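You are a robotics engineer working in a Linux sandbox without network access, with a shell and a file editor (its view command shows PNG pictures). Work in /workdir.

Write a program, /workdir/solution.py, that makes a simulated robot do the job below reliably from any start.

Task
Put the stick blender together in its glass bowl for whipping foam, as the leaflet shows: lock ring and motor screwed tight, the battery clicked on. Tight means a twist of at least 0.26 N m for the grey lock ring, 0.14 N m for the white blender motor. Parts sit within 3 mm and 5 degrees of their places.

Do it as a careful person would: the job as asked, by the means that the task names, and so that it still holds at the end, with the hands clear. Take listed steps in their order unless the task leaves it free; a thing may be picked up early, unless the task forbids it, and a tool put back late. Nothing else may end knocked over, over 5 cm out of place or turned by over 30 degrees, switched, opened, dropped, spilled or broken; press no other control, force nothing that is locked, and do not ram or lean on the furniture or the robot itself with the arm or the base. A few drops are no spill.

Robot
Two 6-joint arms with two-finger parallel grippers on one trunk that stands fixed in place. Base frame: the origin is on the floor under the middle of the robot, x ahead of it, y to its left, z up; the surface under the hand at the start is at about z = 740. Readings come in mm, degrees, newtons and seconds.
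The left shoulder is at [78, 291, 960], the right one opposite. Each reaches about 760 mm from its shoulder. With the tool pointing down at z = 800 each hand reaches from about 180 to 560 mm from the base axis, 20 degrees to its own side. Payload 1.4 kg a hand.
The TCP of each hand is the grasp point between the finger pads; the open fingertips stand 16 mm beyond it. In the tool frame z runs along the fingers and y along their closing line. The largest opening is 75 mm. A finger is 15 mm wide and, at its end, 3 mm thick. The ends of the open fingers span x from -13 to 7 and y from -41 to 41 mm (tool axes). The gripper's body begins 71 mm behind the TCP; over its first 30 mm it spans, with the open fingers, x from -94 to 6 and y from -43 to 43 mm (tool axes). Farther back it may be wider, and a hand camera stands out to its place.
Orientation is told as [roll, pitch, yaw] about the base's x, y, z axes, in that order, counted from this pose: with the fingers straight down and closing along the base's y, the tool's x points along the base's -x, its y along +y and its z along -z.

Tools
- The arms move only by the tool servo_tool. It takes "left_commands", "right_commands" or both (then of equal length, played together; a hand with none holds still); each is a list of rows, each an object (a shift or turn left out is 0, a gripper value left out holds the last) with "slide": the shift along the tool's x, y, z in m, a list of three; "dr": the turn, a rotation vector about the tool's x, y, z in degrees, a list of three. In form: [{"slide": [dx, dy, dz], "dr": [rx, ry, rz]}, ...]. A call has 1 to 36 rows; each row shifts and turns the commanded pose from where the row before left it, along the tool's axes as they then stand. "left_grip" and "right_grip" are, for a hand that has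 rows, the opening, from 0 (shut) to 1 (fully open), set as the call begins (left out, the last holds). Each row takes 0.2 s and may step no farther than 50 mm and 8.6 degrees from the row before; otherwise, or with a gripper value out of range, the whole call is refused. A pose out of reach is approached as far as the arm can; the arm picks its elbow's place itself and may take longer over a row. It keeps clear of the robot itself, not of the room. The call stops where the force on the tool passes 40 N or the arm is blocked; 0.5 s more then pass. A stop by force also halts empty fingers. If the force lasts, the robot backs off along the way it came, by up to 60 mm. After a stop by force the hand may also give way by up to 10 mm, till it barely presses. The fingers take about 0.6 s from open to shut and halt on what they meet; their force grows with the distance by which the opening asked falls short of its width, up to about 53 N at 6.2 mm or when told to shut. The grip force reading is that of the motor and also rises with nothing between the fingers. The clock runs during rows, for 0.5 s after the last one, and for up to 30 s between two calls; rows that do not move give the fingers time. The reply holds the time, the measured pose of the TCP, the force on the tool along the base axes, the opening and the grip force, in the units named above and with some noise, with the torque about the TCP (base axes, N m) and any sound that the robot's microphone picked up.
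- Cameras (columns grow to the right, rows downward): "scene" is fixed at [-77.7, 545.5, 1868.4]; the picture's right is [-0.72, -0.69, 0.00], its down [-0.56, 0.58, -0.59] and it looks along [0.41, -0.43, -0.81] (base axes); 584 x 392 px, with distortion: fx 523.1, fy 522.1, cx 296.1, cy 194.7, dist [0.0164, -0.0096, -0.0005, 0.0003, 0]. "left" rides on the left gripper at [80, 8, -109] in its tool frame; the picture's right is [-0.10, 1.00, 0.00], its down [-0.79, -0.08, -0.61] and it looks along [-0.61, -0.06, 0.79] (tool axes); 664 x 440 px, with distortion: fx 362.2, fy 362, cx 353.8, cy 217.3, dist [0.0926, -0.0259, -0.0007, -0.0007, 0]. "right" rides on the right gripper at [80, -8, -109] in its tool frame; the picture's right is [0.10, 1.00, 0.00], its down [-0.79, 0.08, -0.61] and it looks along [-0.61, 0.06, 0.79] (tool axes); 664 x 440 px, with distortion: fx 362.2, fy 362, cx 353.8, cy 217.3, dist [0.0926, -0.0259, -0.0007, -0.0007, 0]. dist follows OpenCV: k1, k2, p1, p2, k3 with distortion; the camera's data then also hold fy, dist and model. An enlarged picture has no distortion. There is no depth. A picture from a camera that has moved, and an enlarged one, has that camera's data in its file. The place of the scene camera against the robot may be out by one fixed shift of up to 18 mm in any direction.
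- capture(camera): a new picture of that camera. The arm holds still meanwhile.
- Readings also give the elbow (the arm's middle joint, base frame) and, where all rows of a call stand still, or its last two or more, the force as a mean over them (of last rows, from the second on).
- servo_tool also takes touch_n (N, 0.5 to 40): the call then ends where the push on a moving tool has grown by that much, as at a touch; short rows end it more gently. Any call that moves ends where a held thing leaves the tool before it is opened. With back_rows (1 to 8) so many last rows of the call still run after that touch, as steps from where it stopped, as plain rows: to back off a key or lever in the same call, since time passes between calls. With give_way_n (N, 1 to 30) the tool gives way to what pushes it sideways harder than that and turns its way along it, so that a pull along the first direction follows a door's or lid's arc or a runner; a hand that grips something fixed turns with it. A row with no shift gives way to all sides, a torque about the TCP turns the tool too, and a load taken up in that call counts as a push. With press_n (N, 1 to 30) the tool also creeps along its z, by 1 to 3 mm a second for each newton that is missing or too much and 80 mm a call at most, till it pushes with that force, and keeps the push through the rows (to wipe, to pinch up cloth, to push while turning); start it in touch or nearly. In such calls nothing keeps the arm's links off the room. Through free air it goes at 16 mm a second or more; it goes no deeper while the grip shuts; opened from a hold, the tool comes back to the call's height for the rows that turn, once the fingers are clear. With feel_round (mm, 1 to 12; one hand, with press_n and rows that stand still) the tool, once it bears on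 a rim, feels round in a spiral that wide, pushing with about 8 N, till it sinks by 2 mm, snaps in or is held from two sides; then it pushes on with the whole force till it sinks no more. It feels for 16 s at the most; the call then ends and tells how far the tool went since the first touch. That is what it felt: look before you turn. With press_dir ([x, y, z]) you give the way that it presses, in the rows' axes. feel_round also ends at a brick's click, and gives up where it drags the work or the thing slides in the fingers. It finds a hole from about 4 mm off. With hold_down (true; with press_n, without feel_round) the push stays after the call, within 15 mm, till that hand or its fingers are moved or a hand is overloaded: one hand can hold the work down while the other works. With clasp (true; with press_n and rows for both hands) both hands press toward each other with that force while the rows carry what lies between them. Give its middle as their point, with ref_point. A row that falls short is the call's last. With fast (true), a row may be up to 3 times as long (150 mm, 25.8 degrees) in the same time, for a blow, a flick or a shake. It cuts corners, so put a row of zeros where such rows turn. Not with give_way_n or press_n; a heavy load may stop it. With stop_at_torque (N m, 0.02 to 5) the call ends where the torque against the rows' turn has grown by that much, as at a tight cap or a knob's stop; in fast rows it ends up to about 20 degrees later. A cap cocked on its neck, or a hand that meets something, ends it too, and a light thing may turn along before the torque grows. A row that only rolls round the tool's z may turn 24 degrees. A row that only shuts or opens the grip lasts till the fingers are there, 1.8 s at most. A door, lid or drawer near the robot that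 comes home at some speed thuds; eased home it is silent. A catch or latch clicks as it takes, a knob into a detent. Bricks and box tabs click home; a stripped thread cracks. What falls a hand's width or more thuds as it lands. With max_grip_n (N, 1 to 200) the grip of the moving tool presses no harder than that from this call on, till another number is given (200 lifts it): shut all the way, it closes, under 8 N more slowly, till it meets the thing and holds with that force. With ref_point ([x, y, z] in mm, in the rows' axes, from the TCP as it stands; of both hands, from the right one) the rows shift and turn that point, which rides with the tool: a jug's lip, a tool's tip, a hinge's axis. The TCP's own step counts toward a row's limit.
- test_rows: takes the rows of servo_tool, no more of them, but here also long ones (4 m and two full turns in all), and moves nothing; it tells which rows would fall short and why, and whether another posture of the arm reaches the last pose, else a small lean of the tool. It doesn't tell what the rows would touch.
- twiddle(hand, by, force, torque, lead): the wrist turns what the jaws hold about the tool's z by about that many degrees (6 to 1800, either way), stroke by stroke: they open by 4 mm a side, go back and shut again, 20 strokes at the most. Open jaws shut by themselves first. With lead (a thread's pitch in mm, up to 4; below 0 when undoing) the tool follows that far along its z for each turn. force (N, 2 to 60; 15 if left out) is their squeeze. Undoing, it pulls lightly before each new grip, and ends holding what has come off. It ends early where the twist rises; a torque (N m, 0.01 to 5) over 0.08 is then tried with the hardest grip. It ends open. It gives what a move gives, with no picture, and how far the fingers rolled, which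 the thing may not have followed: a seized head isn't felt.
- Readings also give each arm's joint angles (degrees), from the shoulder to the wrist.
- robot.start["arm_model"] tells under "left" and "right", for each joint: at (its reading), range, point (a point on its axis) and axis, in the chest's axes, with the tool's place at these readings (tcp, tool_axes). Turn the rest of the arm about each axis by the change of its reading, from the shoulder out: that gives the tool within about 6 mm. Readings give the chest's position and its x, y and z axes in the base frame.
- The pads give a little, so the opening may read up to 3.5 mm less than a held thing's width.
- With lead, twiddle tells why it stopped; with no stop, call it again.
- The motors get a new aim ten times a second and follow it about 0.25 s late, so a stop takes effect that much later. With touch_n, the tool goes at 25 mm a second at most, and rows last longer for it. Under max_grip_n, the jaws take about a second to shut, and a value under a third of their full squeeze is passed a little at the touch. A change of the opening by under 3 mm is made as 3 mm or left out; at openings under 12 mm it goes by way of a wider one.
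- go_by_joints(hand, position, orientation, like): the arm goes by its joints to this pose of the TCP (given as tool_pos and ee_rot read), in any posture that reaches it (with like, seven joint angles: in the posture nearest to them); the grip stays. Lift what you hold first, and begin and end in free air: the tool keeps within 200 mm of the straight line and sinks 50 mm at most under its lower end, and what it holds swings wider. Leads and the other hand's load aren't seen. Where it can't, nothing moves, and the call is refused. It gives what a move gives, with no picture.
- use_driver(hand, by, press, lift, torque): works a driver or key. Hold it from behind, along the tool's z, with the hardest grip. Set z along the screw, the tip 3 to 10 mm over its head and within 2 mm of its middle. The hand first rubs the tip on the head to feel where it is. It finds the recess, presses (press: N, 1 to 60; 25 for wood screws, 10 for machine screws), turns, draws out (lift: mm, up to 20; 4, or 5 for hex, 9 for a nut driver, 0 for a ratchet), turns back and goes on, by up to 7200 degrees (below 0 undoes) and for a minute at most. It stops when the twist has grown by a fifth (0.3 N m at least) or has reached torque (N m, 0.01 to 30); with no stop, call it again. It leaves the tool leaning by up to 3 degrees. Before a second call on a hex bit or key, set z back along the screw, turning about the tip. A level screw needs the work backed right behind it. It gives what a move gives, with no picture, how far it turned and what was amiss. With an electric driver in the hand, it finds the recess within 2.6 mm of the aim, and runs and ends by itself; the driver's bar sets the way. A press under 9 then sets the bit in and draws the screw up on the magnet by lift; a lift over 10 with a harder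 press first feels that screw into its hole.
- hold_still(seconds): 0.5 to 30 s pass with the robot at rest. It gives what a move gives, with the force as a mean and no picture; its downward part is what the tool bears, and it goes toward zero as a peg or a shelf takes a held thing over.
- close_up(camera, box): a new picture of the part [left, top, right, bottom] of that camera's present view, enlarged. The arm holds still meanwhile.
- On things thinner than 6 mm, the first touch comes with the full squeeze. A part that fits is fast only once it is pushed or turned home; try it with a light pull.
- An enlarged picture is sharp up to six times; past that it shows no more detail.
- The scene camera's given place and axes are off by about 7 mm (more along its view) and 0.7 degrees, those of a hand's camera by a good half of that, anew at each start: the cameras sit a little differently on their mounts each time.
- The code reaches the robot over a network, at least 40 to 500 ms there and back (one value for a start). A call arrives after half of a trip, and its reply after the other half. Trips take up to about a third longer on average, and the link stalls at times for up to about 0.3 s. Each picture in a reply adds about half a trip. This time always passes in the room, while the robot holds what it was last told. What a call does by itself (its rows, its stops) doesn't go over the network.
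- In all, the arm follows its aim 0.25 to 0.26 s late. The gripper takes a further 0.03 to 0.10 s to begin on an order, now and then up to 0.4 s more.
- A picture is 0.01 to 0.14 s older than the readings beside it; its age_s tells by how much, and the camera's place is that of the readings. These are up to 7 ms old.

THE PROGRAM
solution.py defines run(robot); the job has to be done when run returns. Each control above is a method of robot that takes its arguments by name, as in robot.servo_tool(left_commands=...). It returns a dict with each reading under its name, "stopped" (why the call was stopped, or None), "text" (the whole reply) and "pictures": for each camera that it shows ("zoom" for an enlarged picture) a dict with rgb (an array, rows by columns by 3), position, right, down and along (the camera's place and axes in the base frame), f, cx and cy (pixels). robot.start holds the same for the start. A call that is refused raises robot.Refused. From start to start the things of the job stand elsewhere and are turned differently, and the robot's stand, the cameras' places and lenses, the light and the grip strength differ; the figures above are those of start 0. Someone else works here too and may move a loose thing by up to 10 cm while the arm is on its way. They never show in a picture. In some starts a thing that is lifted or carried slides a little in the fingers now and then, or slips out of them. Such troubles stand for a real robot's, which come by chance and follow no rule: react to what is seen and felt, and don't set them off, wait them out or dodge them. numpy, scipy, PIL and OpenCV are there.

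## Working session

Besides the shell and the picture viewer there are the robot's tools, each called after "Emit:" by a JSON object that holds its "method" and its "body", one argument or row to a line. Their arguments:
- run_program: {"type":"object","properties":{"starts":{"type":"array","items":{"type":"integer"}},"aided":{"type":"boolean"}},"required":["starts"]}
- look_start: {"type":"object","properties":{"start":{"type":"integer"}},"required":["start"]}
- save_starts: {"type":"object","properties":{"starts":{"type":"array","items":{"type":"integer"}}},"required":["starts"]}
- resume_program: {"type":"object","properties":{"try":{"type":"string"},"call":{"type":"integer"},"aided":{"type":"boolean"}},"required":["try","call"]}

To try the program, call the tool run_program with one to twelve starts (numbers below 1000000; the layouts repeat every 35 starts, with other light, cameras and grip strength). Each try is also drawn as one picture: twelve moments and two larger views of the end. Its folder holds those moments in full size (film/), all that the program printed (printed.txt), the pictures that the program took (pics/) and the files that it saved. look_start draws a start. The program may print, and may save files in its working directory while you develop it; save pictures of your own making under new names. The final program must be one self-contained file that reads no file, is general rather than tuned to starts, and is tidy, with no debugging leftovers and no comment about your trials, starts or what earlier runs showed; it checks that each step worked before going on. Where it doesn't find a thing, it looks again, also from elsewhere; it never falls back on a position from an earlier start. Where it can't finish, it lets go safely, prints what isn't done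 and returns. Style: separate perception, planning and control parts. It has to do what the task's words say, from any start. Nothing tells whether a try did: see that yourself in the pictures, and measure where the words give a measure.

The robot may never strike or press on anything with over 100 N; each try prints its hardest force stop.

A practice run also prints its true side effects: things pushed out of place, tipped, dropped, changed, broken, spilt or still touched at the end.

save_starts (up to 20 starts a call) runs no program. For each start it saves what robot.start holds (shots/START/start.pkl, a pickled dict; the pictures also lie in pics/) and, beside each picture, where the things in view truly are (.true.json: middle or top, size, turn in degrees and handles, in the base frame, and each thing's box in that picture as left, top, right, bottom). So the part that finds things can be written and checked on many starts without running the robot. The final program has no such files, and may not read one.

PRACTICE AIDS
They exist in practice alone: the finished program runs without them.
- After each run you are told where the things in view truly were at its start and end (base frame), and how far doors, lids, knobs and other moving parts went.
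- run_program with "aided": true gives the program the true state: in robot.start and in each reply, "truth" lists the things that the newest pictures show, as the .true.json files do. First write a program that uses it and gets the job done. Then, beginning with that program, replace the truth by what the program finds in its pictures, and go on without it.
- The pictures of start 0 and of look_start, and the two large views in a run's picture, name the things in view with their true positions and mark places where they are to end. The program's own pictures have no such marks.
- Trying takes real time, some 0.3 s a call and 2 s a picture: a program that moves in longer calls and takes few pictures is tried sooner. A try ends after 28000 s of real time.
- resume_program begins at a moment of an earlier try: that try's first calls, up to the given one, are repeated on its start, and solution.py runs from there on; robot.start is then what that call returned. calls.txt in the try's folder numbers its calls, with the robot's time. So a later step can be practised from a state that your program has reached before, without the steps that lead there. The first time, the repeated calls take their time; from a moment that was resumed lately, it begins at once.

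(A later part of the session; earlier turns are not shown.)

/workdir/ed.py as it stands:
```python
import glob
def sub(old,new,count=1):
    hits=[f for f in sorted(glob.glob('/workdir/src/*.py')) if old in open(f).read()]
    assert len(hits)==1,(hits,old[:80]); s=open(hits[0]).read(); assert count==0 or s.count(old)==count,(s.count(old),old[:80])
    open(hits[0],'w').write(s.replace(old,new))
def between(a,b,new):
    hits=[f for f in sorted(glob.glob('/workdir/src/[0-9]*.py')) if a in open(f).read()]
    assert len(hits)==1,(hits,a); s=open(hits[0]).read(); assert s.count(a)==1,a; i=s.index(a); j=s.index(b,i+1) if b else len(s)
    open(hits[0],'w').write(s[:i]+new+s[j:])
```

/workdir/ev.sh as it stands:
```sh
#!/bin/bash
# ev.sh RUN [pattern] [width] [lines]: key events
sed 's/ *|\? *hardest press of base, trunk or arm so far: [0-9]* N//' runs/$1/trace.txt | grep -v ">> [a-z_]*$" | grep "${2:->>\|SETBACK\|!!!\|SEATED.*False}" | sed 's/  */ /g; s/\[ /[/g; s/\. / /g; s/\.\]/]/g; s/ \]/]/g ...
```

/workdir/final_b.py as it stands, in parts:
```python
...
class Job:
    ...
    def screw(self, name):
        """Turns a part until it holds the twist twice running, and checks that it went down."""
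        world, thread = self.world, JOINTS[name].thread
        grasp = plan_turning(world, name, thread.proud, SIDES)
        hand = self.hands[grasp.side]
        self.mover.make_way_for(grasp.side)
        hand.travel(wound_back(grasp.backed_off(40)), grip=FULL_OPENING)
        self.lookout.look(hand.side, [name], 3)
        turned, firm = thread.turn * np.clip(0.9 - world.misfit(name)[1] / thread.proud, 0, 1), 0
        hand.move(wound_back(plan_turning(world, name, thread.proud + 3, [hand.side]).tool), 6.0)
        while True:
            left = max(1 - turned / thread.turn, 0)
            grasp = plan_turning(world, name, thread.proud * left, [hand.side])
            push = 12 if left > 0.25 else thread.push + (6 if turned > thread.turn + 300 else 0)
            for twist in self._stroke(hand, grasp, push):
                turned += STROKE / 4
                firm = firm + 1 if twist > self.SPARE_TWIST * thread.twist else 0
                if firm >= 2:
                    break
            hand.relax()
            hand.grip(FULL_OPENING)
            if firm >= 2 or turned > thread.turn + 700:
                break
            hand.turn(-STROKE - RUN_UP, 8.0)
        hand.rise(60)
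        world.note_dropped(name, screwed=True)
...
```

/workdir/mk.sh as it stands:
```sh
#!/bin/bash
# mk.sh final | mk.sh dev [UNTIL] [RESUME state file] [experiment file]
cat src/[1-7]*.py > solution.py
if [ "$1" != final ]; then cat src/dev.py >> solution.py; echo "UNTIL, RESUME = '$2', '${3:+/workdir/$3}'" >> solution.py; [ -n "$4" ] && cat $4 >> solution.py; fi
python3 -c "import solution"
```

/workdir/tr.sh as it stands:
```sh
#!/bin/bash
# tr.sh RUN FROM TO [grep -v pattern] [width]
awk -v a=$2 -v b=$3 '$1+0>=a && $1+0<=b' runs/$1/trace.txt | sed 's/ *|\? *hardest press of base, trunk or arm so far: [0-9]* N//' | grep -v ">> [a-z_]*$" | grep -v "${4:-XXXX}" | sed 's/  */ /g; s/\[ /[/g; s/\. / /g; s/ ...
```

Emit:
{"method": "run_program", "body": {
  "starts": [148,149,150,151,152,153,154,155,156,157,158,145],
  "aided": true
}}

```text
start 148: the program ran to its end; ended at 1317 s after 530 calls; force stops 0; side effects: none; picture: runs/044_start148/film.png
truly, at the start (base frame, mm): bowl stand middle [644.0, -80.0, 756.0], turned -146.0 degrees; small glass bowl middle [630.0, 116.0, 784.0], turned -94.0 degrees; white blender foot middle [500.0, -96.0, 814.0], turned 168.0 degrees; clear splash lid middle [604.0, -273.0, 762.0], turned -94.0 degrees; teal shaft bush middle [442.0, 103.0, 757.0], turned 89.0 degrees; black drive coupling middle [459.0, -324.0, 760.0], turned -94.0 degrees; grey lock ring middle [482.0, 226.0, 758.0], turned -58.0 degrees; white blender motor middle [400.0, -104.0, 764.0], turned -172.0 degrees; teal battery pack middle [431.0, -241.0, 769.0], turned 136.0 degrees; green parts board middle [572.0, -76.0, 744.0], turned -94.0 degrees
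truly, at the end (base frame, mm): small glass bowl middle [258.0, 2.0, 785.0], turned 167.0 degrees; clear splash lid middle [257.0, 2.0, 828.0], turned -103.0 degrees; grey lock ring middle [257.0, 2.0, 840.0], turned -43.0 degrees; white blender motor middle [258.0, 2.0, 925.0], turned -89.0 degrees; teal battery pack middle [258.0, 2.0, 992.0], turned 156.0 degrees; teal t-shirt middle [561.0, 493.0, 772.0], its own corners (two of the hem, then the upper outer ends) [[565.0, 414.0, 741.0], [557.0, 486.0, 741.0], [659.0, 542.0, 741.0], [484.0, 438.0, 741.0]], the middle of its top edge [584.0, 577.0, 745.0], 20% lying open
[47 stand slipped out of hand] Trying again: the stand slipped out of the hand.
psta 109; mbow 134; mfoo 164; mlid 200; mbus 240; mrin 282; The ring is tight at 0.47 N m.
srin 372 0.47@16; mcou 400; mmot 432; The motor is tight at 0.27 N m.
smot 489 0.27@25; The battery has clicked on.
mbat 523;

start 149: the program ran to its end; ended at 1294 s after 576 calls; force stops 0; side effects: none; picture: runs/044_start149/film.png
truly, at the start (base frame, mm): bowl stand middle [592.0, 19.0, 756.0], turned 179.0 degrees; small glass bowl middle [563.0, 198.0, 784.0], turned -90.0 degrees; white blender foot middle [262.0, 121.0, 763.0], turned -90.0 degrees; clear splash lid middle [562.0, -192.0, 762.0], turned -90.0 degrees; teal shaft bush middle [376.0, 208.0, 757.0], turned -99.0 degrees; black drive coupling middle [399.0, -227.0, 760.0], turned 147.0 degrees; grey lock ring middle [402.0, 374.0, 750.0], turned 75.0 degrees; white blender motor middle [418.0, -117.0, 772.0], turned -83.0 degrees; teal battery pack middle [462.0, -22.0, 769.0], turned 69.0 degrees; green parts board middle [517.0, 3.0, 744.0], turned -90.0 degrees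; teal t-shirt middle [510.0, 593.0, 772.0], its own corners (two of the hem, then the upper outer ends) [[515.0, 514.0, 741.0], [507.0, 586.0, 741.0], [609.0, 643.0, 741.0], [434.0, 538.0, 741.0]], the middle of its top edge [533.0, 677.0, 745.0], 20% lying open
truly, at the end (base frame, mm): small glass bowl middle [275.0, -29.0, 785.0], turned -148.0 degrees; white blender foot middle [276.0, -31.0, 819.0], turned -58.0 degrees; clear splash lid middle [276.0, -30.0, 828.0], turned -125.0 degrees; grey lock ring middle [276.0, -30.0, 840.0], turned -34.0 degrees; white blender motor middle [276.0, -31.0, 925.0], turned 170.0 degrees; teal battery pack middle [276.0, -31.0, 992.0], turned -11.0 degrees; teal t-shirt middle [510.0, 593.0, 772.0], its own corners (two of the hem, then the upper outer ends) [[515.0, 514.0, 741.0], [507.0, 586.0, 741.0], [609.0, 643.0, 741.0], [434.0, 538.0, 741.0]], the middle of its top edge [533.0, 677.0, 745.0], 20% lying open
[54 stand slipped out of hand] Trying again: the stand slipped out of the hand.
psta 96; mbow 122; mfoo 172; mlid 210; mbus 248; mrin 289; The ring is tight at 0.66 N m.
srin 407 0.66@21; mcou 439; mmot 478; The motor is tight at 0.32 N m.
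smot 529 0.32@24; The battery has clicked on.
mbat 568;

start 150: the program ran to its end; ended at 984 s after 475 calls; force stops 0; side effects: none; picture: runs/044_start150/film.png
truly, at the start (base frame, mm): bowl stand middle [593.0, -34.0, 756.0], turned -96.0 degrees; small glass bowl middle [566.0, 149.0, 784.0], turned -90.0 degrees; white blender foot middle [432.0, 48.0, 814.0], turned -90.0 degrees; clear splash lid middle [568.0, -241.0, 762.0], turned -90.0 degrees; teal shaft bush middle [378.0, 129.0, 757.0], turned 73.0 degrees; grey lock ring middle [427.0, 247.0, 758.0], turned -50.0 degrees; white blender motor middle [443.0, -79.0, 772.0], turned 5.0 degrees; teal battery pack middle [385.0, -250.0, 769.0], turned -155.0 degrees; green parts board middle [522.0, -47.0, 744.0], turned -90.0 degrees
truly, at the end (base frame, mm): small glass bowl middle [265.0, -34.0, 785.0], turned -175.0 degrees; clear splash lid middle [266.0, -35.0, 828.0], turned 81.0 degrees; white blender motor middle [266.0, -35.0, 925.0], turned -159.0 degrees; teal battery pack middle [266.0, -35.0, 992.0], turned -135.0 degrees
psta 58; mbow 85; mfoo 113; mlid 146; mbus 184; mrin 222; The ring is tight at 0.53 N m.
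srin 317 0.53@17; mcou 343; mmot 375; The motor is tight at 0.31 N m.
smot 432 0.31@26; The battery has clicked on.
mbat 467;

start 151: the program ran to its end; ended at 1260 s after 573 calls; force stops 0; side effects: none; picture: runs/044_start151/film.png
truly, at the start (base frame, mm): bowl stand middle [584.0, -24.0, 756.0], turned 11.0 degrees; small glass bowl middle [635.0, 149.0, 784.0], turned -91.0 degrees; white blender foot middle [365.0, -98.0, 806.0], turned 74.0 degrees; clear splash lid middle [626.0, -241.0, 762.0], turned -91.0 degrees; teal shaft bush middle [493.0, 132.0, 757.0], turned -91.0 degrees; black drive coupling middle [528.0, -122.0, 760.0], turned 5.0 degrees; grey lock ring middle [477.0, 236.0, 758.0], turned -128.0 degrees; white blender motor middle [403.0, -1.0, 768.0], turned -103.0 degrees; teal battery pack middle [469.0, -190.0, 769.0], turned -59.0 degrees; teal t-shirt middle [561.0, 543.0, 772.0], its own corners (two of the hem, then the upper outer ends) [[565.0, 464.0, 741.0], [557.0, 536.0, 741.0], [659.0, 592.0, 741.0], [484.0, 488.0, 741.0]], the middle of its top edge [584.0, 627.0, 745.0], 20% lying open; green parts board middle [585.0, -45.0, 744.0], turned -91.0 degrees
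truly, at the end (base frame, mm): small glass bowl middle [293.0, -44.0, 785.0], turned 162.0 degrees; white blender foot middle [292.0, -43.0, 819.0], turned 71.0 degrees; clear splash lid middle [292.0, -43.0, 828.0], turned -167.0 degrees; grey lock ring middle [292.0, -43.0, 840.0], turned -71.0 degrees; white blender motor middle [292.0, -43.0, 925.0], turned 127.0 degrees; teal battery pack middle [292.0, -43.0, 992.0], turned -120.0 degrees; teal t-shirt middle [561.0, 543.0, 772.0], its own corners (two of the hem, then the upper outer ends) [[565.0, 464.0, 741.0], [557.0, 536.0, 741.0], [659.0, 592.0, 741.0], [484.0, 488.0, 741.0]], the middle of its top edge [584.0, 627.0, 745.0], 20% lying open
psta 122; mbow 159; mfoo 198; mlid 232; mbus 273; mrin 317; The ring is tight at 0.53 N m.
srin 412 0.53@17; mcou 438; mmot 476; The motor is tight at 0.29 N m.
smot 531 0.29@25; The battery has clicked on.
mbat 565;

start 152: the program ran to its end; ended at 1245 s after 567 calls; force stops 0; side effects: none; picture: runs/044_start152/film.png
truly, at the start (base frame, mm): bowl stand middle [655.0, 14.0, 756.0], turned 172.0 degrees; small glass bowl middle [629.0, 215.0, 784.0], turned -92.0 degrees; white blender foot middle [447.0, 9.0, 814.0], turned 93.0 degrees; clear splash lid middle [635.0, -177.0, 762.0], turned -86.0 degrees; teal shaft bush middle [435.0, 199.0, 756.0], turned -108.0 degrees; black drive coupling middle [493.0, -193.0, 760.0], turned 175.0 degrees; grey lock ring middle [462.0, 376.0, 750.0], turned -15.0 degrees; white blender motor middle [379.0, -83.0, 767.0], turned 119.0 degrees; teal battery pack middle [437.0, -169.0, 769.0], turned -54.0 degrees; green parts board middle [578.0, 22.0, 744.0], turned -92.0 degrees
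truly, at the end (base frame, mm): bowl stand middle [293.0, -42.0, 748.0], turned -168.0 degrees; small glass bowl middle [293.0, -42.0, 785.0], turned 149.0 degrees; white blender foot middle [294.0, -43.0, 819.0], turned 12.0 degrees; clear splash lid middle [293.0, -43.0, 828.0], turned -150.0 degrees; grey lock ring middle [293.0, -43.0, 840.0], turned 87.0 degrees; white blender motor middle [294.0, -43.0, 925.0], turned 134.0 degrees; teal battery pack middle [294.0, -42.0, 992.0], turned -3.0 degrees; teal t-shirt middle [560.0, 593.0, 772.0], its own corners (two of the hem, then the upper outer ends) [[565.0, 514.0, 741.0], [557.0, 586.0, 741.0], [659.0, 643.0, 741.0], [484.0, 538.0, 741.0]], the middle of its top edge [583.0, 677.0, 745.0], 20% lying open
psta 106; [109 bowl is not where it was] Trying again: the bowl is not where it was.
mbow 180; mfoo 211; mlid 242; mbus 284; mrin 329; The ring is tight at 0.39 N m.
srin 416 0.39@14; mcou 444; mmot 475; The motor is tight at 0.25 N m.
smot 524 0.25@24; The battery has clicked on.
mbat 559;

start 153: the program ran to its end; ended at 1578 s after 703 calls; force stops 0; side effects: none; picture: runs/044_start153/film.png
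truly, at the start (base frame, mm): bowl stand middle [651.0, -50.0, 756.0], turned -75.0 degrees; small glass bowl middle [617.0, 161.0, 784.0], turned -90.0 degrees; white blender foot middle [342.0, -39.0, 763.0], turned 99.0 degrees; clear splash lid middle [617.0, -229.0, 762.0], turned -90.0 degrees; teal shaft bush middle [433.0, 134.0, 757.0], turned 98.0 degrees; black drive coupling middle [469.0, -355.0, 748.0], turned 1.0 degrees; grey lock ring middle [488.0, 251.0, 758.0], turned 171.0 degrees; white blender motor middle [433.0, -147.0, 772.0], turned -23.0 degrees; teal battery pack middle [435.0, -233.0, 769.0], turned -83.0 degrees; green parts board middle [572.0, -34.0, 744.0], turned -90.0 degrees
truly, at the end (base frame, mm): bowl stand middle [291.0, -37.0, 748.0], turned -16.0 degrees; small glass bowl middle [291.0, -37.0, 785.0], turned -171.0 degrees; white blender foot middle [290.0, -38.0, 819.0], turned 106.0 degrees; clear splash lid middle [290.0, -37.0, 828.0], turned 169.0 degrees; grey lock ring middle [290.0, -37.0, 840.0], turned -10.0 degrees; white blender motor middle [290.0, -38.0, 925.0], turned -175.0 degrees; teal battery pack middle [290.0, -38.0, 992.0], turned -103.0 degrees; teal t-shirt middle [561.0, 543.0, 772.0], its own corners (two of the hem, then the upper outer ends) [[565.0, 464.0, 741.0], [557.0, 536.0, 741.0], [659.0, 592.0, 741.0], [484.0, 488.0, 741.0]], the middle of its top edge [584.0, 627.0, 745.0], 20% lying open
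[95 stand slipped out of hand] Trying again: the stand slipped out of the hand.
psta 153; mbow 181; mfoo 220; [240 lid is not seen over foot] Trying again: the lid is not seen over the foot.
mlid 314; mbus 356; mrin 397; The ring is tight at 0.46 N m.
srin 489 0.46@15; mcou 514; [528 motor slipped out of hand] Trying again: the motor slipped out of the hand.
mmot 605; The motor is tight at 0.30 N m.
smot 660 0.30@26; The battery has clicked on.
mbat 695;

start 154: the program ran to its end; ended at 1763 s after 713 calls; force stops 0; side effects: none; picture: runs/044_start154/film.png
truly, at the start (base frame, mm): bowl stand middle [584.0, 67.0, 756.0], turned 57.0 degrees; small glass bowl middle [575.0, 265.0, 784.0], turned -90.0 degrees; white blender foot middle [300.0, -68.0, 763.0], turned -52.0 degrees; clear splash lid middle [575.0, -125.0, 762.0], turned -90.0 degrees; teal shaft bush middle [420.0, 283.0, 757.0], turned 48.0 degrees; black drive coupling middle [461.0, -160.0, 760.0], turned -60.0 degrees; grey lock ring middle [420.0, 392.0, 755.0], turned -60.0 degrees; white blender motor middle [314.0, 29.0, 764.0], turned -123.0 degrees; teal battery pack middle [433.0, -105.0, 769.0], turned -90.0 degrees; green parts board middle [530.0, 70.0, 744.0], turned -90.0 degrees
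truly, at the end (base frame, mm): bowl stand middle [292.0, -44.0, 748.0], turned 97.0 degrees; small glass bowl middle [291.0, -43.0, 785.0], turned -174.0 degrees; white blender foot middle [291.0, -45.0, 819.0], turned -65.0 degrees; clear splash lid middle [291.0, -44.0, 828.0], turned -126.0 degrees; grey lock ring middle [291.0, -44.0, 840.0], turned 90.0 degrees; white blender motor middle [291.0, -44.0, 925.0], turned -107.0 degrees; teal battery pack middle [292.0, -43.0, 993.0], turned -100.0 degrees; teal t-shirt middle [511.0, 643.0, 772.0], its own corners (two of the hem, then the upper outer ends) [[515.0, 564.0, 741.0], [507.0, 636.0, 741.0], [609.0, 692.0, 741.0], [434.0, 588.0, 741.0]], the middle of its top edge [534.0, 727.0, 745.0], 20% lying open
[115 stand slipped out of hand] Trying again: the stand slipped out of the hand.
[166 stand slipped out of hand] Trying again: the stand slipped out of the hand.
psta 226; mbow 253; mfoo 288; mlid 320; mbus 359; mrin 402; The ring is tight at 0.44 N m.
srin 489 0.44@13; [491 coupling is not where it was] Trying again: the coupling is not where it was.
mcou 580; mmot 617; The motor is tight at 0.25 N m.
smot 668 0.25@27; The battery has clicked on.
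mbat 705;

start 155: the program ran to its end; ended at 1255 s after 598 calls; force stops 0; side effects: none; picture: runs/044_start155/film.png
truly, at the start (base frame, mm): bowl stand middle [568.0, -140.0, 756.0], turned -95.0 degrees; small glass bowl middle [626.0, 51.0, 784.0], turned -95.0 degrees; white blender foot middle [349.0, -120.0, 763.0], turned -95.0 degrees; clear splash lid middle [589.0, -338.0, 762.0], turned -95.0 degrees; teal shaft bush middle [487.0, 93.0, 757.0], turned 103.0 degrees; black drive coupling middle [427.0, -367.0, 760.0], turned 42.0 degrees; grey lock ring middle [491.0, 178.0, 756.0], turned -179.0 degrees; white blender motor middle [464.0, -225.0, 802.0], turned -95.0 degrees; teal battery pack middle [432.0, -304.0, 769.0], turned 18.0 degrees; teal t-shirt middle [561.0, 443.0, 772.0], its own corners (two of the hem, then the upper outer ends) [[565.0, 364.0, 741.0], [557.0, 436.0, 741.0], [659.0, 492.0, 741.0], [484.0, 388.0, 741.0]], the middle of its top edge [584.0, 527.0, 745.0], 20% lying open
truly, at the end (base frame, mm): bowl stand middle [293.0, -41.0, 748.0], turned 45.0 degrees; small glass bowl middle [293.0, -41.0, 785.0], turned 166.0 degrees; white blender foot middle [294.0, -42.0, 819.0], turned -31.0 degrees; clear splash lid middle [294.0, -42.0, 828.0], turned 14.0 degrees; teal shaft bush middle [294.0, -42.0, 837.0], turned 88.0 degrees; grey lock ring middle [294.0, -42.0, 840.0], turned 72.0 degrees; white blender motor middle [294.0, -42.0, 925.0], turned -176.0 degrees; teal battery pack middle [294.0, -42.0, 992.0], turned 109.0 degrees; teal t-shirt middle [561.0, 443.0, 772.0], its own corners (two of the hem, then the upper outer ends) [[565.0, 364.0, 741.0], [557.0, 436.0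, 741.0], [659.0, 492.0, 741.0], [484.0, 388.0, 741.0]], the middle of its top edge [584.0, 527.0, 745.0], 20% lying open
[99 stand slipped out of hand] Trying again: the stand slipped out of the hand.
psta 161; mbow 193; mfoo 223; mlid 257; mbus 300; mrin 343; The ring is tight at 0.38 N m.
srin 429 0.38@12; mcou 471; mmot 507; The motor is tight at 0.22 N m.
smot 555 0.22@24; The battery has clicked on.
mbat 590;

start 156: the program ran to its end; ended at 1197 s after 565 calls; force stops 0; side effects: none; picture: runs/044_start156/film.png
truly, at the start (base frame, mm): bowl stand middle [582.0, -41.0, 756.0], turned 167.0 degrees; small glass bowl middle [585.0, 177.0, 784.0], turned -81.0 degrees; white blender foot middle [420.0, 1.0, 814.0], turned -85.0 degrees; clear splash lid middle [575.0, -234.0, 762.0], turned -90.0 degrees; teal shaft bush middle [386.0, 124.0, 757.0], turned 20.0 degrees; black drive coupling middle [428.0, -242.0, 760.0], turned 66.0 degrees; grey lock ring middle [378.0, 214.0, 757.0], turned 111.0 degrees; white blender motor middle [372.0, -80.0, 771.0], turned -179.0 degrees; teal battery pack middle [370.0, -163.0, 766.0], turned 172.0 degrees; green parts board middle [529.0, -40.0, 744.0], turned -90.0 degrees
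truly, at the end (base frame, mm): bowl stand middle [268.0, -42.0, 748.0], turned -62.0 degrees; small glass bowl middle [269.0, -43.0, 785.0], turned -137.0 degrees; white blender foot middle [269.0, -44.0, 819.0], turned -31.0 degrees; clear splash lid middle [269.0, -44.0, 828.0], turned 8.0 degrees; grey lock ring middle [269.0, -44.0, 840.0], turned -35.0 degrees; white blender motor middle [269.0, -44.0, 925.0], turned 29.0 degrees; teal battery pack middle [269.0, -44.0, 992.0], turned -179.0 degrees; teal t-shirt middle [510.0, 543.0, 772.0], its own corners (two of the hem, then the upper outer ends) [[515.0, 464.0, 741.0], [507.0, 536.0, 741.0], [609.0, 593.0, 741.0], [434.0, 488.0, 741.0]], the middle of its top edge [533.0, 627.0, 745.0], 20% lying open
psta 108; mbow 134; mfoo 163; mlid 196; mbus 243; mrin 281; The ring is tight at 0.49 N m.
srin 371 0.49@14; mcou 405; mmot 452; The motor is tight at 0.31 N m.
smot 503 0.31@25; The battery has clicked on.
mbat 558;

start 157: the program ran to its end; ended at 1178 s after 544 calls; force stops 0; side effects: none; picture: runs/044_start157/film.png
truly, at the start (base frame, mm): bowl stand middle [621.0, -118.0, 756.0], turned -98.0 degrees; small glass bowl middle [625.0, 65.0, 784.0], turned -90.0 degrees; white blender foot middle [498.0, -88.0, 814.0], turned 71.0 degrees; clear splash lid middle [625.0, -325.0, 762.0], turned -90.0 degrees; teal shaft bush middle [429.0, 28.0, 755.0], turned 37.0 degrees; black drive coupling middle [510.0, -411.0, 760.0], turned -160.0 degrees; grey lock ring middle [453.0, 115.0, 758.0], turned -7.0 degrees; white blender motor middle [308.0, -205.0, 764.0], turned -168.0 degrees; teal battery pack middle [417.0, -312.0, 766.0], turned 173.0 degrees;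 green parts board middle [580.0, -130.0, 744.0], turned -90.0 degrees
truly, at the end (base frame, mm): bowl stand middle [287.0, -22.0, 748.0], turned 33.0 degrees; small glass bowl middle [287.0, -23.0, 785.0], turned 176.0 degrees; white blender foot middle [288.0, -24.0, 819.0], turned 18.0 degrees; clear splash lid middle [287.0, -24.0, 828.0], turned -138.0 degrees; grey lock ring middle [287.0, -24.0, 840.0], turned -119.0 degrees; white blender motor middle [288.0, -24.0, 925.0], turned -107.0 degrees; teal battery pack middle [288.0, -24.0, 992.0], turned -139.0 degrees; teal t-shirt middle [561.0, 443.0, 772.0], its own corners (two of the hem, then the upper outer ends) [[565.0, 364.0, 741.0], [557.0, 436.0, 741.0], [659.0, 492.0, 741.0], [484.0, 388.0, 741.0]], the middle of its top edge [584.0, 527.0, 745.0], 20% lying open
psta 63; mbow 91; mfoo 126; [138 lid slipped out of hand] Trying again: the lid slipped out of the hand.
mlid 215; mbus 252; mrin 290; The ring is tight at 0.40 N m.
srin 382 0.40@13; mcou 410; mmot 445; The motor is tight at 0.30 N m.
smot 499 0.30@25; The battery has clicked on.
mbat 536;

start 158: the program ran to its end; ended at 1744 s after 694 calls; force stops 0; side effects: none; picture: runs/044_start158/film.png
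truly, at the start (base frame, mm): bowl stand middle [599.0, -23.0, 756.0], turned -176.0 degrees; small glass bowl middle [575.0, 165.0, 784.0], turned -90.0 degrees; white blender foot middle [392.0, 70.0, 814.0], turned -77.0 degrees; clear splash lid middle [575.0, -225.0, 762.0], turned -90.0 degrees; teal shaft bush middle [433.0, 145.0, 757.0], turned -90.0 degrees; black drive coupling middle [461.0, -273.0, 760.0], turned -118.0 degrees; grey lock ring middle [325.0, 236.0, 750.0], turned 110.0 degrees; white blender motor middle [317.0, -133.0, 764.0], turned -77.0 degrees; teal battery pack middle [370.0, -205.0, 766.0], turned -14.0 degrees; green parts board middle [530.0, -30.0, 744.0], turned -90.0 degrees
truly, at the end (base frame, mm): small glass bowl middle [282.0, -45.0, 785.0], turned 167.0 degrees; white blender foot middle [282.0, -45.0, 819.0], turned 132.0 degrees; clear splash lid middle [283.0, -45.0, 828.0], turned 82.0 degrees; grey lock ring middle [283.0, -45.0, 840.0], turned -49.0 degrees; white blender motor middle [282.0, -45.0, 925.0], turned 61.0 degrees; teal battery pack middle [283.0, -45.0, 992.0], turned -71.0 degrees; teal t-shirt middle [510.0, 543.0, 772.0], its own corners (two of the hem, then the upper outer ends) [[515.0, 464.0, 741.0], [507.0, 536.0, 741.0], [609.0, 593.0, 741.0], [434.0, 488.0, 741.0]], the middle of its top edge [533.0, 627.0, 745.0], 20% lying open
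[108 stand slipped out of hand] Trying again: the stand slipped out of the hand.
psta 170; mbow 200; mfoo 237; [250 lid slipped out of hand] Trying again: the lid slipped out of the hand.
mlid 329; mbus 375; mrin 415; The ring is tight at 0.42 N m.
srin 506 0.42@14; mcou 542; mmot 579; The motor is tight at 0.33 N m.
smot 645 0.33@29; The battery has clicked on.
mbat 686;

start 145: the program ran to its end; ended at 1562 s after 656 calls; force stops 0; side effects: none; picture: runs/044_start145/film.png
truly, at the start (base frame, mm): bowl stand middle [583.0, 36.0, 756.0], turned 110.0 degrees; small glass bowl middle [580.0, 229.0, 784.0], turned -89.0 degrees; white blender foot middle [304.0, 122.0, 763.0], turned 78.0 degrees; clear splash lid middle [584.0, -161.0, 762.0], turned -89.0 degrees; teal shaft bush middle [394.0, 216.0, 757.0], turned 92.0 degrees; black drive coupling middle [453.0, -248.0, 760.0], turned -126.0 degrees; grey lock ring middle [404.0, 369.0, 750.0], turned 136.0 degrees; white blender motor middle [351.0, -107.0, 768.0], turned -112.0 degrees; teal battery pack middle [385.0, -169.0, 767.0], turned 84.0 degrees; green parts board middle [537.0, 34.0, 744.0], turned -89.0 degrees
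truly, at the end (base frame, mm): small glass bowl middle [294.0, -34.0, 785.0], turned -159.0 degrees; white blender foot middle [295.0, -35.0, 819.0], turned -21.0 degrees; clear splash lid middle [295.0, -34.0, 828.0], turned -105.0 degrees; grey lock ring middle [295.0, -34.0, 840.0], turned -86.0 degrees; white blender motor middle [295.0, -35.0, 925.0], turned -23.0 degrees; teal battery pack middle [295.0, -34.0, 992.0], turned 14.0 degrees; teal t-shirt middle [510.0, 593.0, 772.0], its own corners (two of the hem, then the upper outer ends) [[515.0, 514.0, 741.0], [507.0, 586.0, 741.0], [609.0, 643.0, 741.0], [434.0, 538.0, 741.0]], the middle of its top edge [533.0, 677.0, 745.0], 20% lying open
[57 right hand was stopped] Trying again: the right hand was stopped.
psta 105; mbow 134; mfoo 184; mlid 216; [228 bush slipped out of hand] Trying again: the bush slipped out of the hand.
[287 bush slipped out of hand] Trying again: the bush slipped out of the hand.
mbus 372; mrin 411; The ring is tight at 0.37 N m.
srin 503 0.37@12; mcou 530; mmot 565; The motor is tight at 0.22 N m.
smot 614 0.22@24; The battery has clicked on.
mbat 648;
```

```bash
cd /workdir; ./tr.sh 044_start145 50 60 'plan' 230; grep TWIST runs/044_start149/trace.txt | awk '{printf "%s@%s ",$4,$6}'; echo; ./tr.sh 044_start153 229 240 'plan' 150; ./ev.sh 044_start149 'turn' 170 200 | awk '{print $1,$3,$(NF-2),$NF}' | sed 's/_stroke.//' | tr '\n' ';' | cut -c1-1500; cp final_b.py solution.py
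```

```text
50 see r motor ok 0.89 /1.00 moved [-0.3 0.1 -0.8] 1.2 err [3.5 0.5 -0.3] tilt 94.3/95
52 r carry_over.travel 45 [332 -338 835] miss [0.4 0.1 0.5 0.2 -0.1 0] F [0 -1 -2] Mz -0.01 w 48.0
53 see r motor ok 0.91 /1.00 moved [0 0 0] 0.0 err [0.4 -1.8 0.7] tilt 0.2/1
54 r reach.move 5 [330 -338 808] miss [-0.9 0.3 1.1 0 0.5 0.1] F [-1 0 -2] Mz -0.02 w 48.0
55 r set_down.move 3 [329 -340 801] miss [-1.7 -1.5 2 -0.2 0.9 0.1] F [1 0 0] Mz 0.01 w 48.0
56 r set_down.move 4 [329 -339 800] miss [-2.2 -0.6 1.1 -0.2 0.9 0.4] F [0 1 5] Mz 0.01 w 48.0
57 >> servo_tool right hand out of reach, approached as far as the arm can: row 1 (row 1: the arm can't take that pose from this posture; short by 0.0 mm and 3.0 degrees)
57 SETBACK the right hand was stopped
57 r release.grip 1 [329 -339 801] miss [0 0 0 0 0 0] F [0 0 0] Mz -0.01 w 62.0
57 STEP recover
59 r withdraw.relax 1 [329 -339 801] miss [0.1 0 -0.4 0 0 -0] F [1 0 -0] Mz 0.00 w 62.0
60 r withdraw.grip 1 [329 -339 801] miss [0.1 0 -0.3 0 0 -0] F [1 0 -1] Mz -0.01 w 73.9
0.03@8 0.05@13 0.03@10 0.07@10 0.10@12 0.10@10 0.05@6 0.09@13 0.03@8 0.03@10 0.04@8 0.07@14 -0.03@8 0.05@15 0.07@12 0.07@10 0.06@15 0.07@13 0.04@15 0.38@14 0.36@12 0.51@17 0.31@14 0.53@16 0.31@10 0.47@15 0.34@12 0.50@17 0.66@21 0.05@8 0.04@9 0.06@10 0.09@8 0.03@10 0.04@7 0.07@10 0.04@9 0.08@26 0.35@30 0.32@24 
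229 r settle.peck 4 [613 -228 794] miss [-0.2 -0.6 1.5 0 0 -0.3] F [-2 -1 -1] Mz -0.02 w 71.8
230 r reach.move 3 [614 -229 780] miss [-1.1 -0.4 2.8 0 0.1 -0.5] F [-1 0 0] Mz 0.01 w 71.8
231 r settle.peck 4 [615 -229 775] miss [-0.3 -0.1 -2.2 -0.1 0.2 -0.2] F [4 2 5] Mz -0.05 w 71.8
232 r take.grip 1 [615 -229 775] miss [-1 -0.3 -2.6 -0.5 0.3 -0.1] F [2 1 4] Mz -0.03 w 49.1
233 r lift.move 3 [618 -230 790] miss [2.8 -0.8 0.6 -0.4 -0.5 -0.1] F [0 0 -1] Mz -0.05 w 49.1
234 r lift.move 5 [611 -224 821] miss [1 0.2 -0.2 -0.2 -0.4 -0] F [-1 -1 -2] Mz 0.03 w 49.1
235 see r lid ok 0.53,0.53,0.54 /0.76 moved [0.8 -0.7 0.6] 0.3 err [1 -0.5 2.2] tilt 0.5/1
237 r carry_over.travel 37 [288 -39 925] miss [0.7 0.3 0.4 0.3 0.1 0.2] F [2 2 -0] Mz -0.03 w 48.8
238 l watch.travel 32 [216 72 955] miss [-1.3 0.3 0.3 -0.4 0.6 0.3] F [2 0 1] Mz 0.02 w 74.9
239 see l lid FAIL 0.25,0.29,0.35 /0.76 moved [0 0 0] 0.0 err [0.1 1.2 12.6] tilt 0.4/1
239 see l foot ok 0.71 /0.16 moved [-0.2 0 0] 0.0 err [0.3 1.3 -0.8] tilt 0.0/0
240 see r lid FAIL 0.21,0.32,0.36 /0.76 moved [0 0 0] 0.0 err [0.1 1.3 12.6] tilt 0.4/1
240 see r foot FAIL - moved [0 0 0] 0.0 err [0.3 1.3 -0.8] tilt 0.0/0
240 SETBACK the lid is not seen over the foot
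240 STEP recover
294 turn 0.02 74.8;299 turn 0.05 57.8;301 turn 0.07 57.8;302 turn 0.05 57.8;303 turn 0.09 57.8;306 screw.turn -0.03 74.8;307 turn -0.03 74.8;311 turn 0.10 57.8;312 turn 0.10 57.8;313 turn 0.05 57.8;315 turn 0.09 57.8;318 screw.turn -0.03 74.8;319 turn 0.04 74.8;323 turn 0.07 57.8;326 turn 0.07 57.8;327 turn 0.08 57.8;329 turn 0.11 57.8;332 screw.turn -0.04 74.8;333 turn 0.02 74.8;337 turn -0.01 57.8;339 turn 0.07 57.8;342 turn 0.09 57.8;343 turn 0.09 57.8;346 screw.turn -0.08 74.8;347 turn 0.02 74.8;353 turn 0.08 57.8;354 turn 0.09 57.8;356 turn 0.06 57.8;357 turn 0.40 57.8;360 screw.turn -0.03 74.8;361 turn 0.05 74.8;367 turn 0.41 58.1;369 turn 0.56 58.1;370 turn 0.36 58.1;372 turn 0.58 57.8;375 screw.turn -0.02 74.8;376 turn 0.02 74.8;380 turn 0.33 57.8;383 turn 0.49 57.8;384 turn 0.36 57.8;386 turn 0.52 57.8;389 screw.turn -0.01 74.8;390 turn -0.02 74.8;395 turn 0.66 57.8;483 turn -0.02 75.1;488 turn 0.05 46.7;490 turn 0.04 46.7;493 turn 0.06 46.7;494 turn 0.09 46.7;497 screw.turn -0.03 74.8;498 turn 0.00 74.8;501 turn 0.03 46.7;502 turn 0.04 46.7;505 turn 0.07 46.7;506 turn 0.04 46.7;509 screw.turn -0.02 74.8;510 turn -0.02 74.8;516 turn 0.08 46.7;517 turn 0.35 46.7;518 turn 0.32 46.7;
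```

```bash
cd /workdir && python3 - <<'E'
from ed import *
sub('''                firm = firm + 1 if twist > self.SPARE_TWIST * thread.twist else 0
''','''                if twist > self.SPARE_TWIST * thread.twist:
                    firm += 1
                elif twist < thread.twist:
                    firm = 0
''')
sub("Turns a part until it holds the twist twice running, and checks that it went down.","Turns a part until it has held well over the twist twice, and checks that it went down.")
E
./mk.sh final && cp solution.py final_c.py && rm -rf src_045 && cp -r src src_045; awk 'length>104' solution.py | wc -l; diff final_b.py final_c.py
```

```text
0
150c150
< BEAM_FRONT, BEAM_TOP = 152.0, 870.0
---
> BEAM_FRONT, BEAM_BOTTOM, BEAM_TOP = 162.0, 790.0, 860.0
180c180
< BEAM = Convex(box_corners((-150, BEAM_FRONT), (-420, 420), (740, BEAM_TOP)))
---
> BEAM = Convex(box_corners((-150, BEAM_FRONT), (-420, 420), (BEAM_BOTTOM, BEAM_TOP)))
1392a1393
>     gape: the gap between the fingers while they are still high over it
1400a1402
>     gape: float = FULL_OPENING
1408a1411,1414
>     def cramped(self):
>         """The same hold with the very ends of barely opened fingers."""
>         return replace(self, depth=max(self.depth, 10), opening=self.width + 12, gape=self.width + 12)
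> 
1476a1483,1488
> def beam_room(points):
>     """How much nearer some points may go to the beam that carries the arms."""
>     x, _, z = points.T
>     return np.max([x - BEAM_FRONT, BEAM_BOTTOM - z, z - BEAM_TOP - 20], axis=0) - 4
> 
> 
1506d1517
<         beam = np.maximum(points[:, 0] - BEAM_FRONT, points[:, 2] - BEAM_TOP) - 15
1508c1519
<         gaps = [floor + self.FLOOR_BONUS, leaflet, y + BOARD_TO_WALL, beam, rest]
---
>         gaps = [floor + self.FLOOR_BONUS, leaflet, y + BOARD_TO_WALL, beam_room(points), rest]
1529a1541
>         """The hand's gap at a pose; the robot itself keeps it off the beam by its readings."""
1534c1546,1550
<         return self.gap(np.vstack(spheres))
---
>         gap = self.gap(np.vstack(spheres))
>         if beam_room(spheres[0][:, :3]).min() < 35:
>             as_read = hand_spheres(self.world.reading_for(self.side, tool), opening)
>             gap = min(gap, (beam_room(as_read[:, :3]) - as_read[:, 3]).min())
>         return gap
1623c1639
< def plan_grasp(world, name, goals):
---
> def plan_grasp(world, name, goals, cramped=False):
1626a1643,1644
>     if cramped:
>         holds = [hold.cramped() for hold in holds]
1707c1725
< def plan_parking(world, name, site, onward=None):
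---
> def plan_parking(world, name, site, onward=None, cramped=False):
1718c1736
<     grasp = plan_grasp(world, name, standing)
---
>     grasp = plan_grasp(world, name, standing, cramped)
1725c1743
<             grasp = plan_grasp(world, name, [Goal(pose)])
---
>             grasp = plan_grasp(world, name, [Goal(pose)], cramped)
1747c1765
<         return np.minimum(free_room(world, places, [name]), places[:, 0] - BEAM_FRONT - 70)
---
>         return np.minimum(free_room(world, places, [name]), places[:, 0] - BEAM_FRONT - 60)
2225c2243
<         hand.travel(grasp.backed_off(45), grip=FULL_OPENING)
---
>         hand.travel(grasp.backed_off(45), grip=hold.gape)
2369c2387,2388
<                      or plan_unblocking(self.world, name, self.site, self._loose_things()))
---
>                      or plan_unblocking(self.world, name, self.site, self._loose_things())
>                      or plan_parking(self.world, name, self.site, goal, cramped=True))
2500c2519
<         """Turns a part until it holds the twist twice running, and checks that it went down."""
---
>         """Turns a part until it has held well over the twist twice, and checks that it went down."""
2515c2534,2537
<                 firm = firm + 1 if twist > self.SPARE_TWIST * thread.twist else 0
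---
>                 if twist > self.SPARE_TWIST * thread.twist:
>                     firm += 1
>                 elif twist < thread.twist:
>                     firm = 0
```

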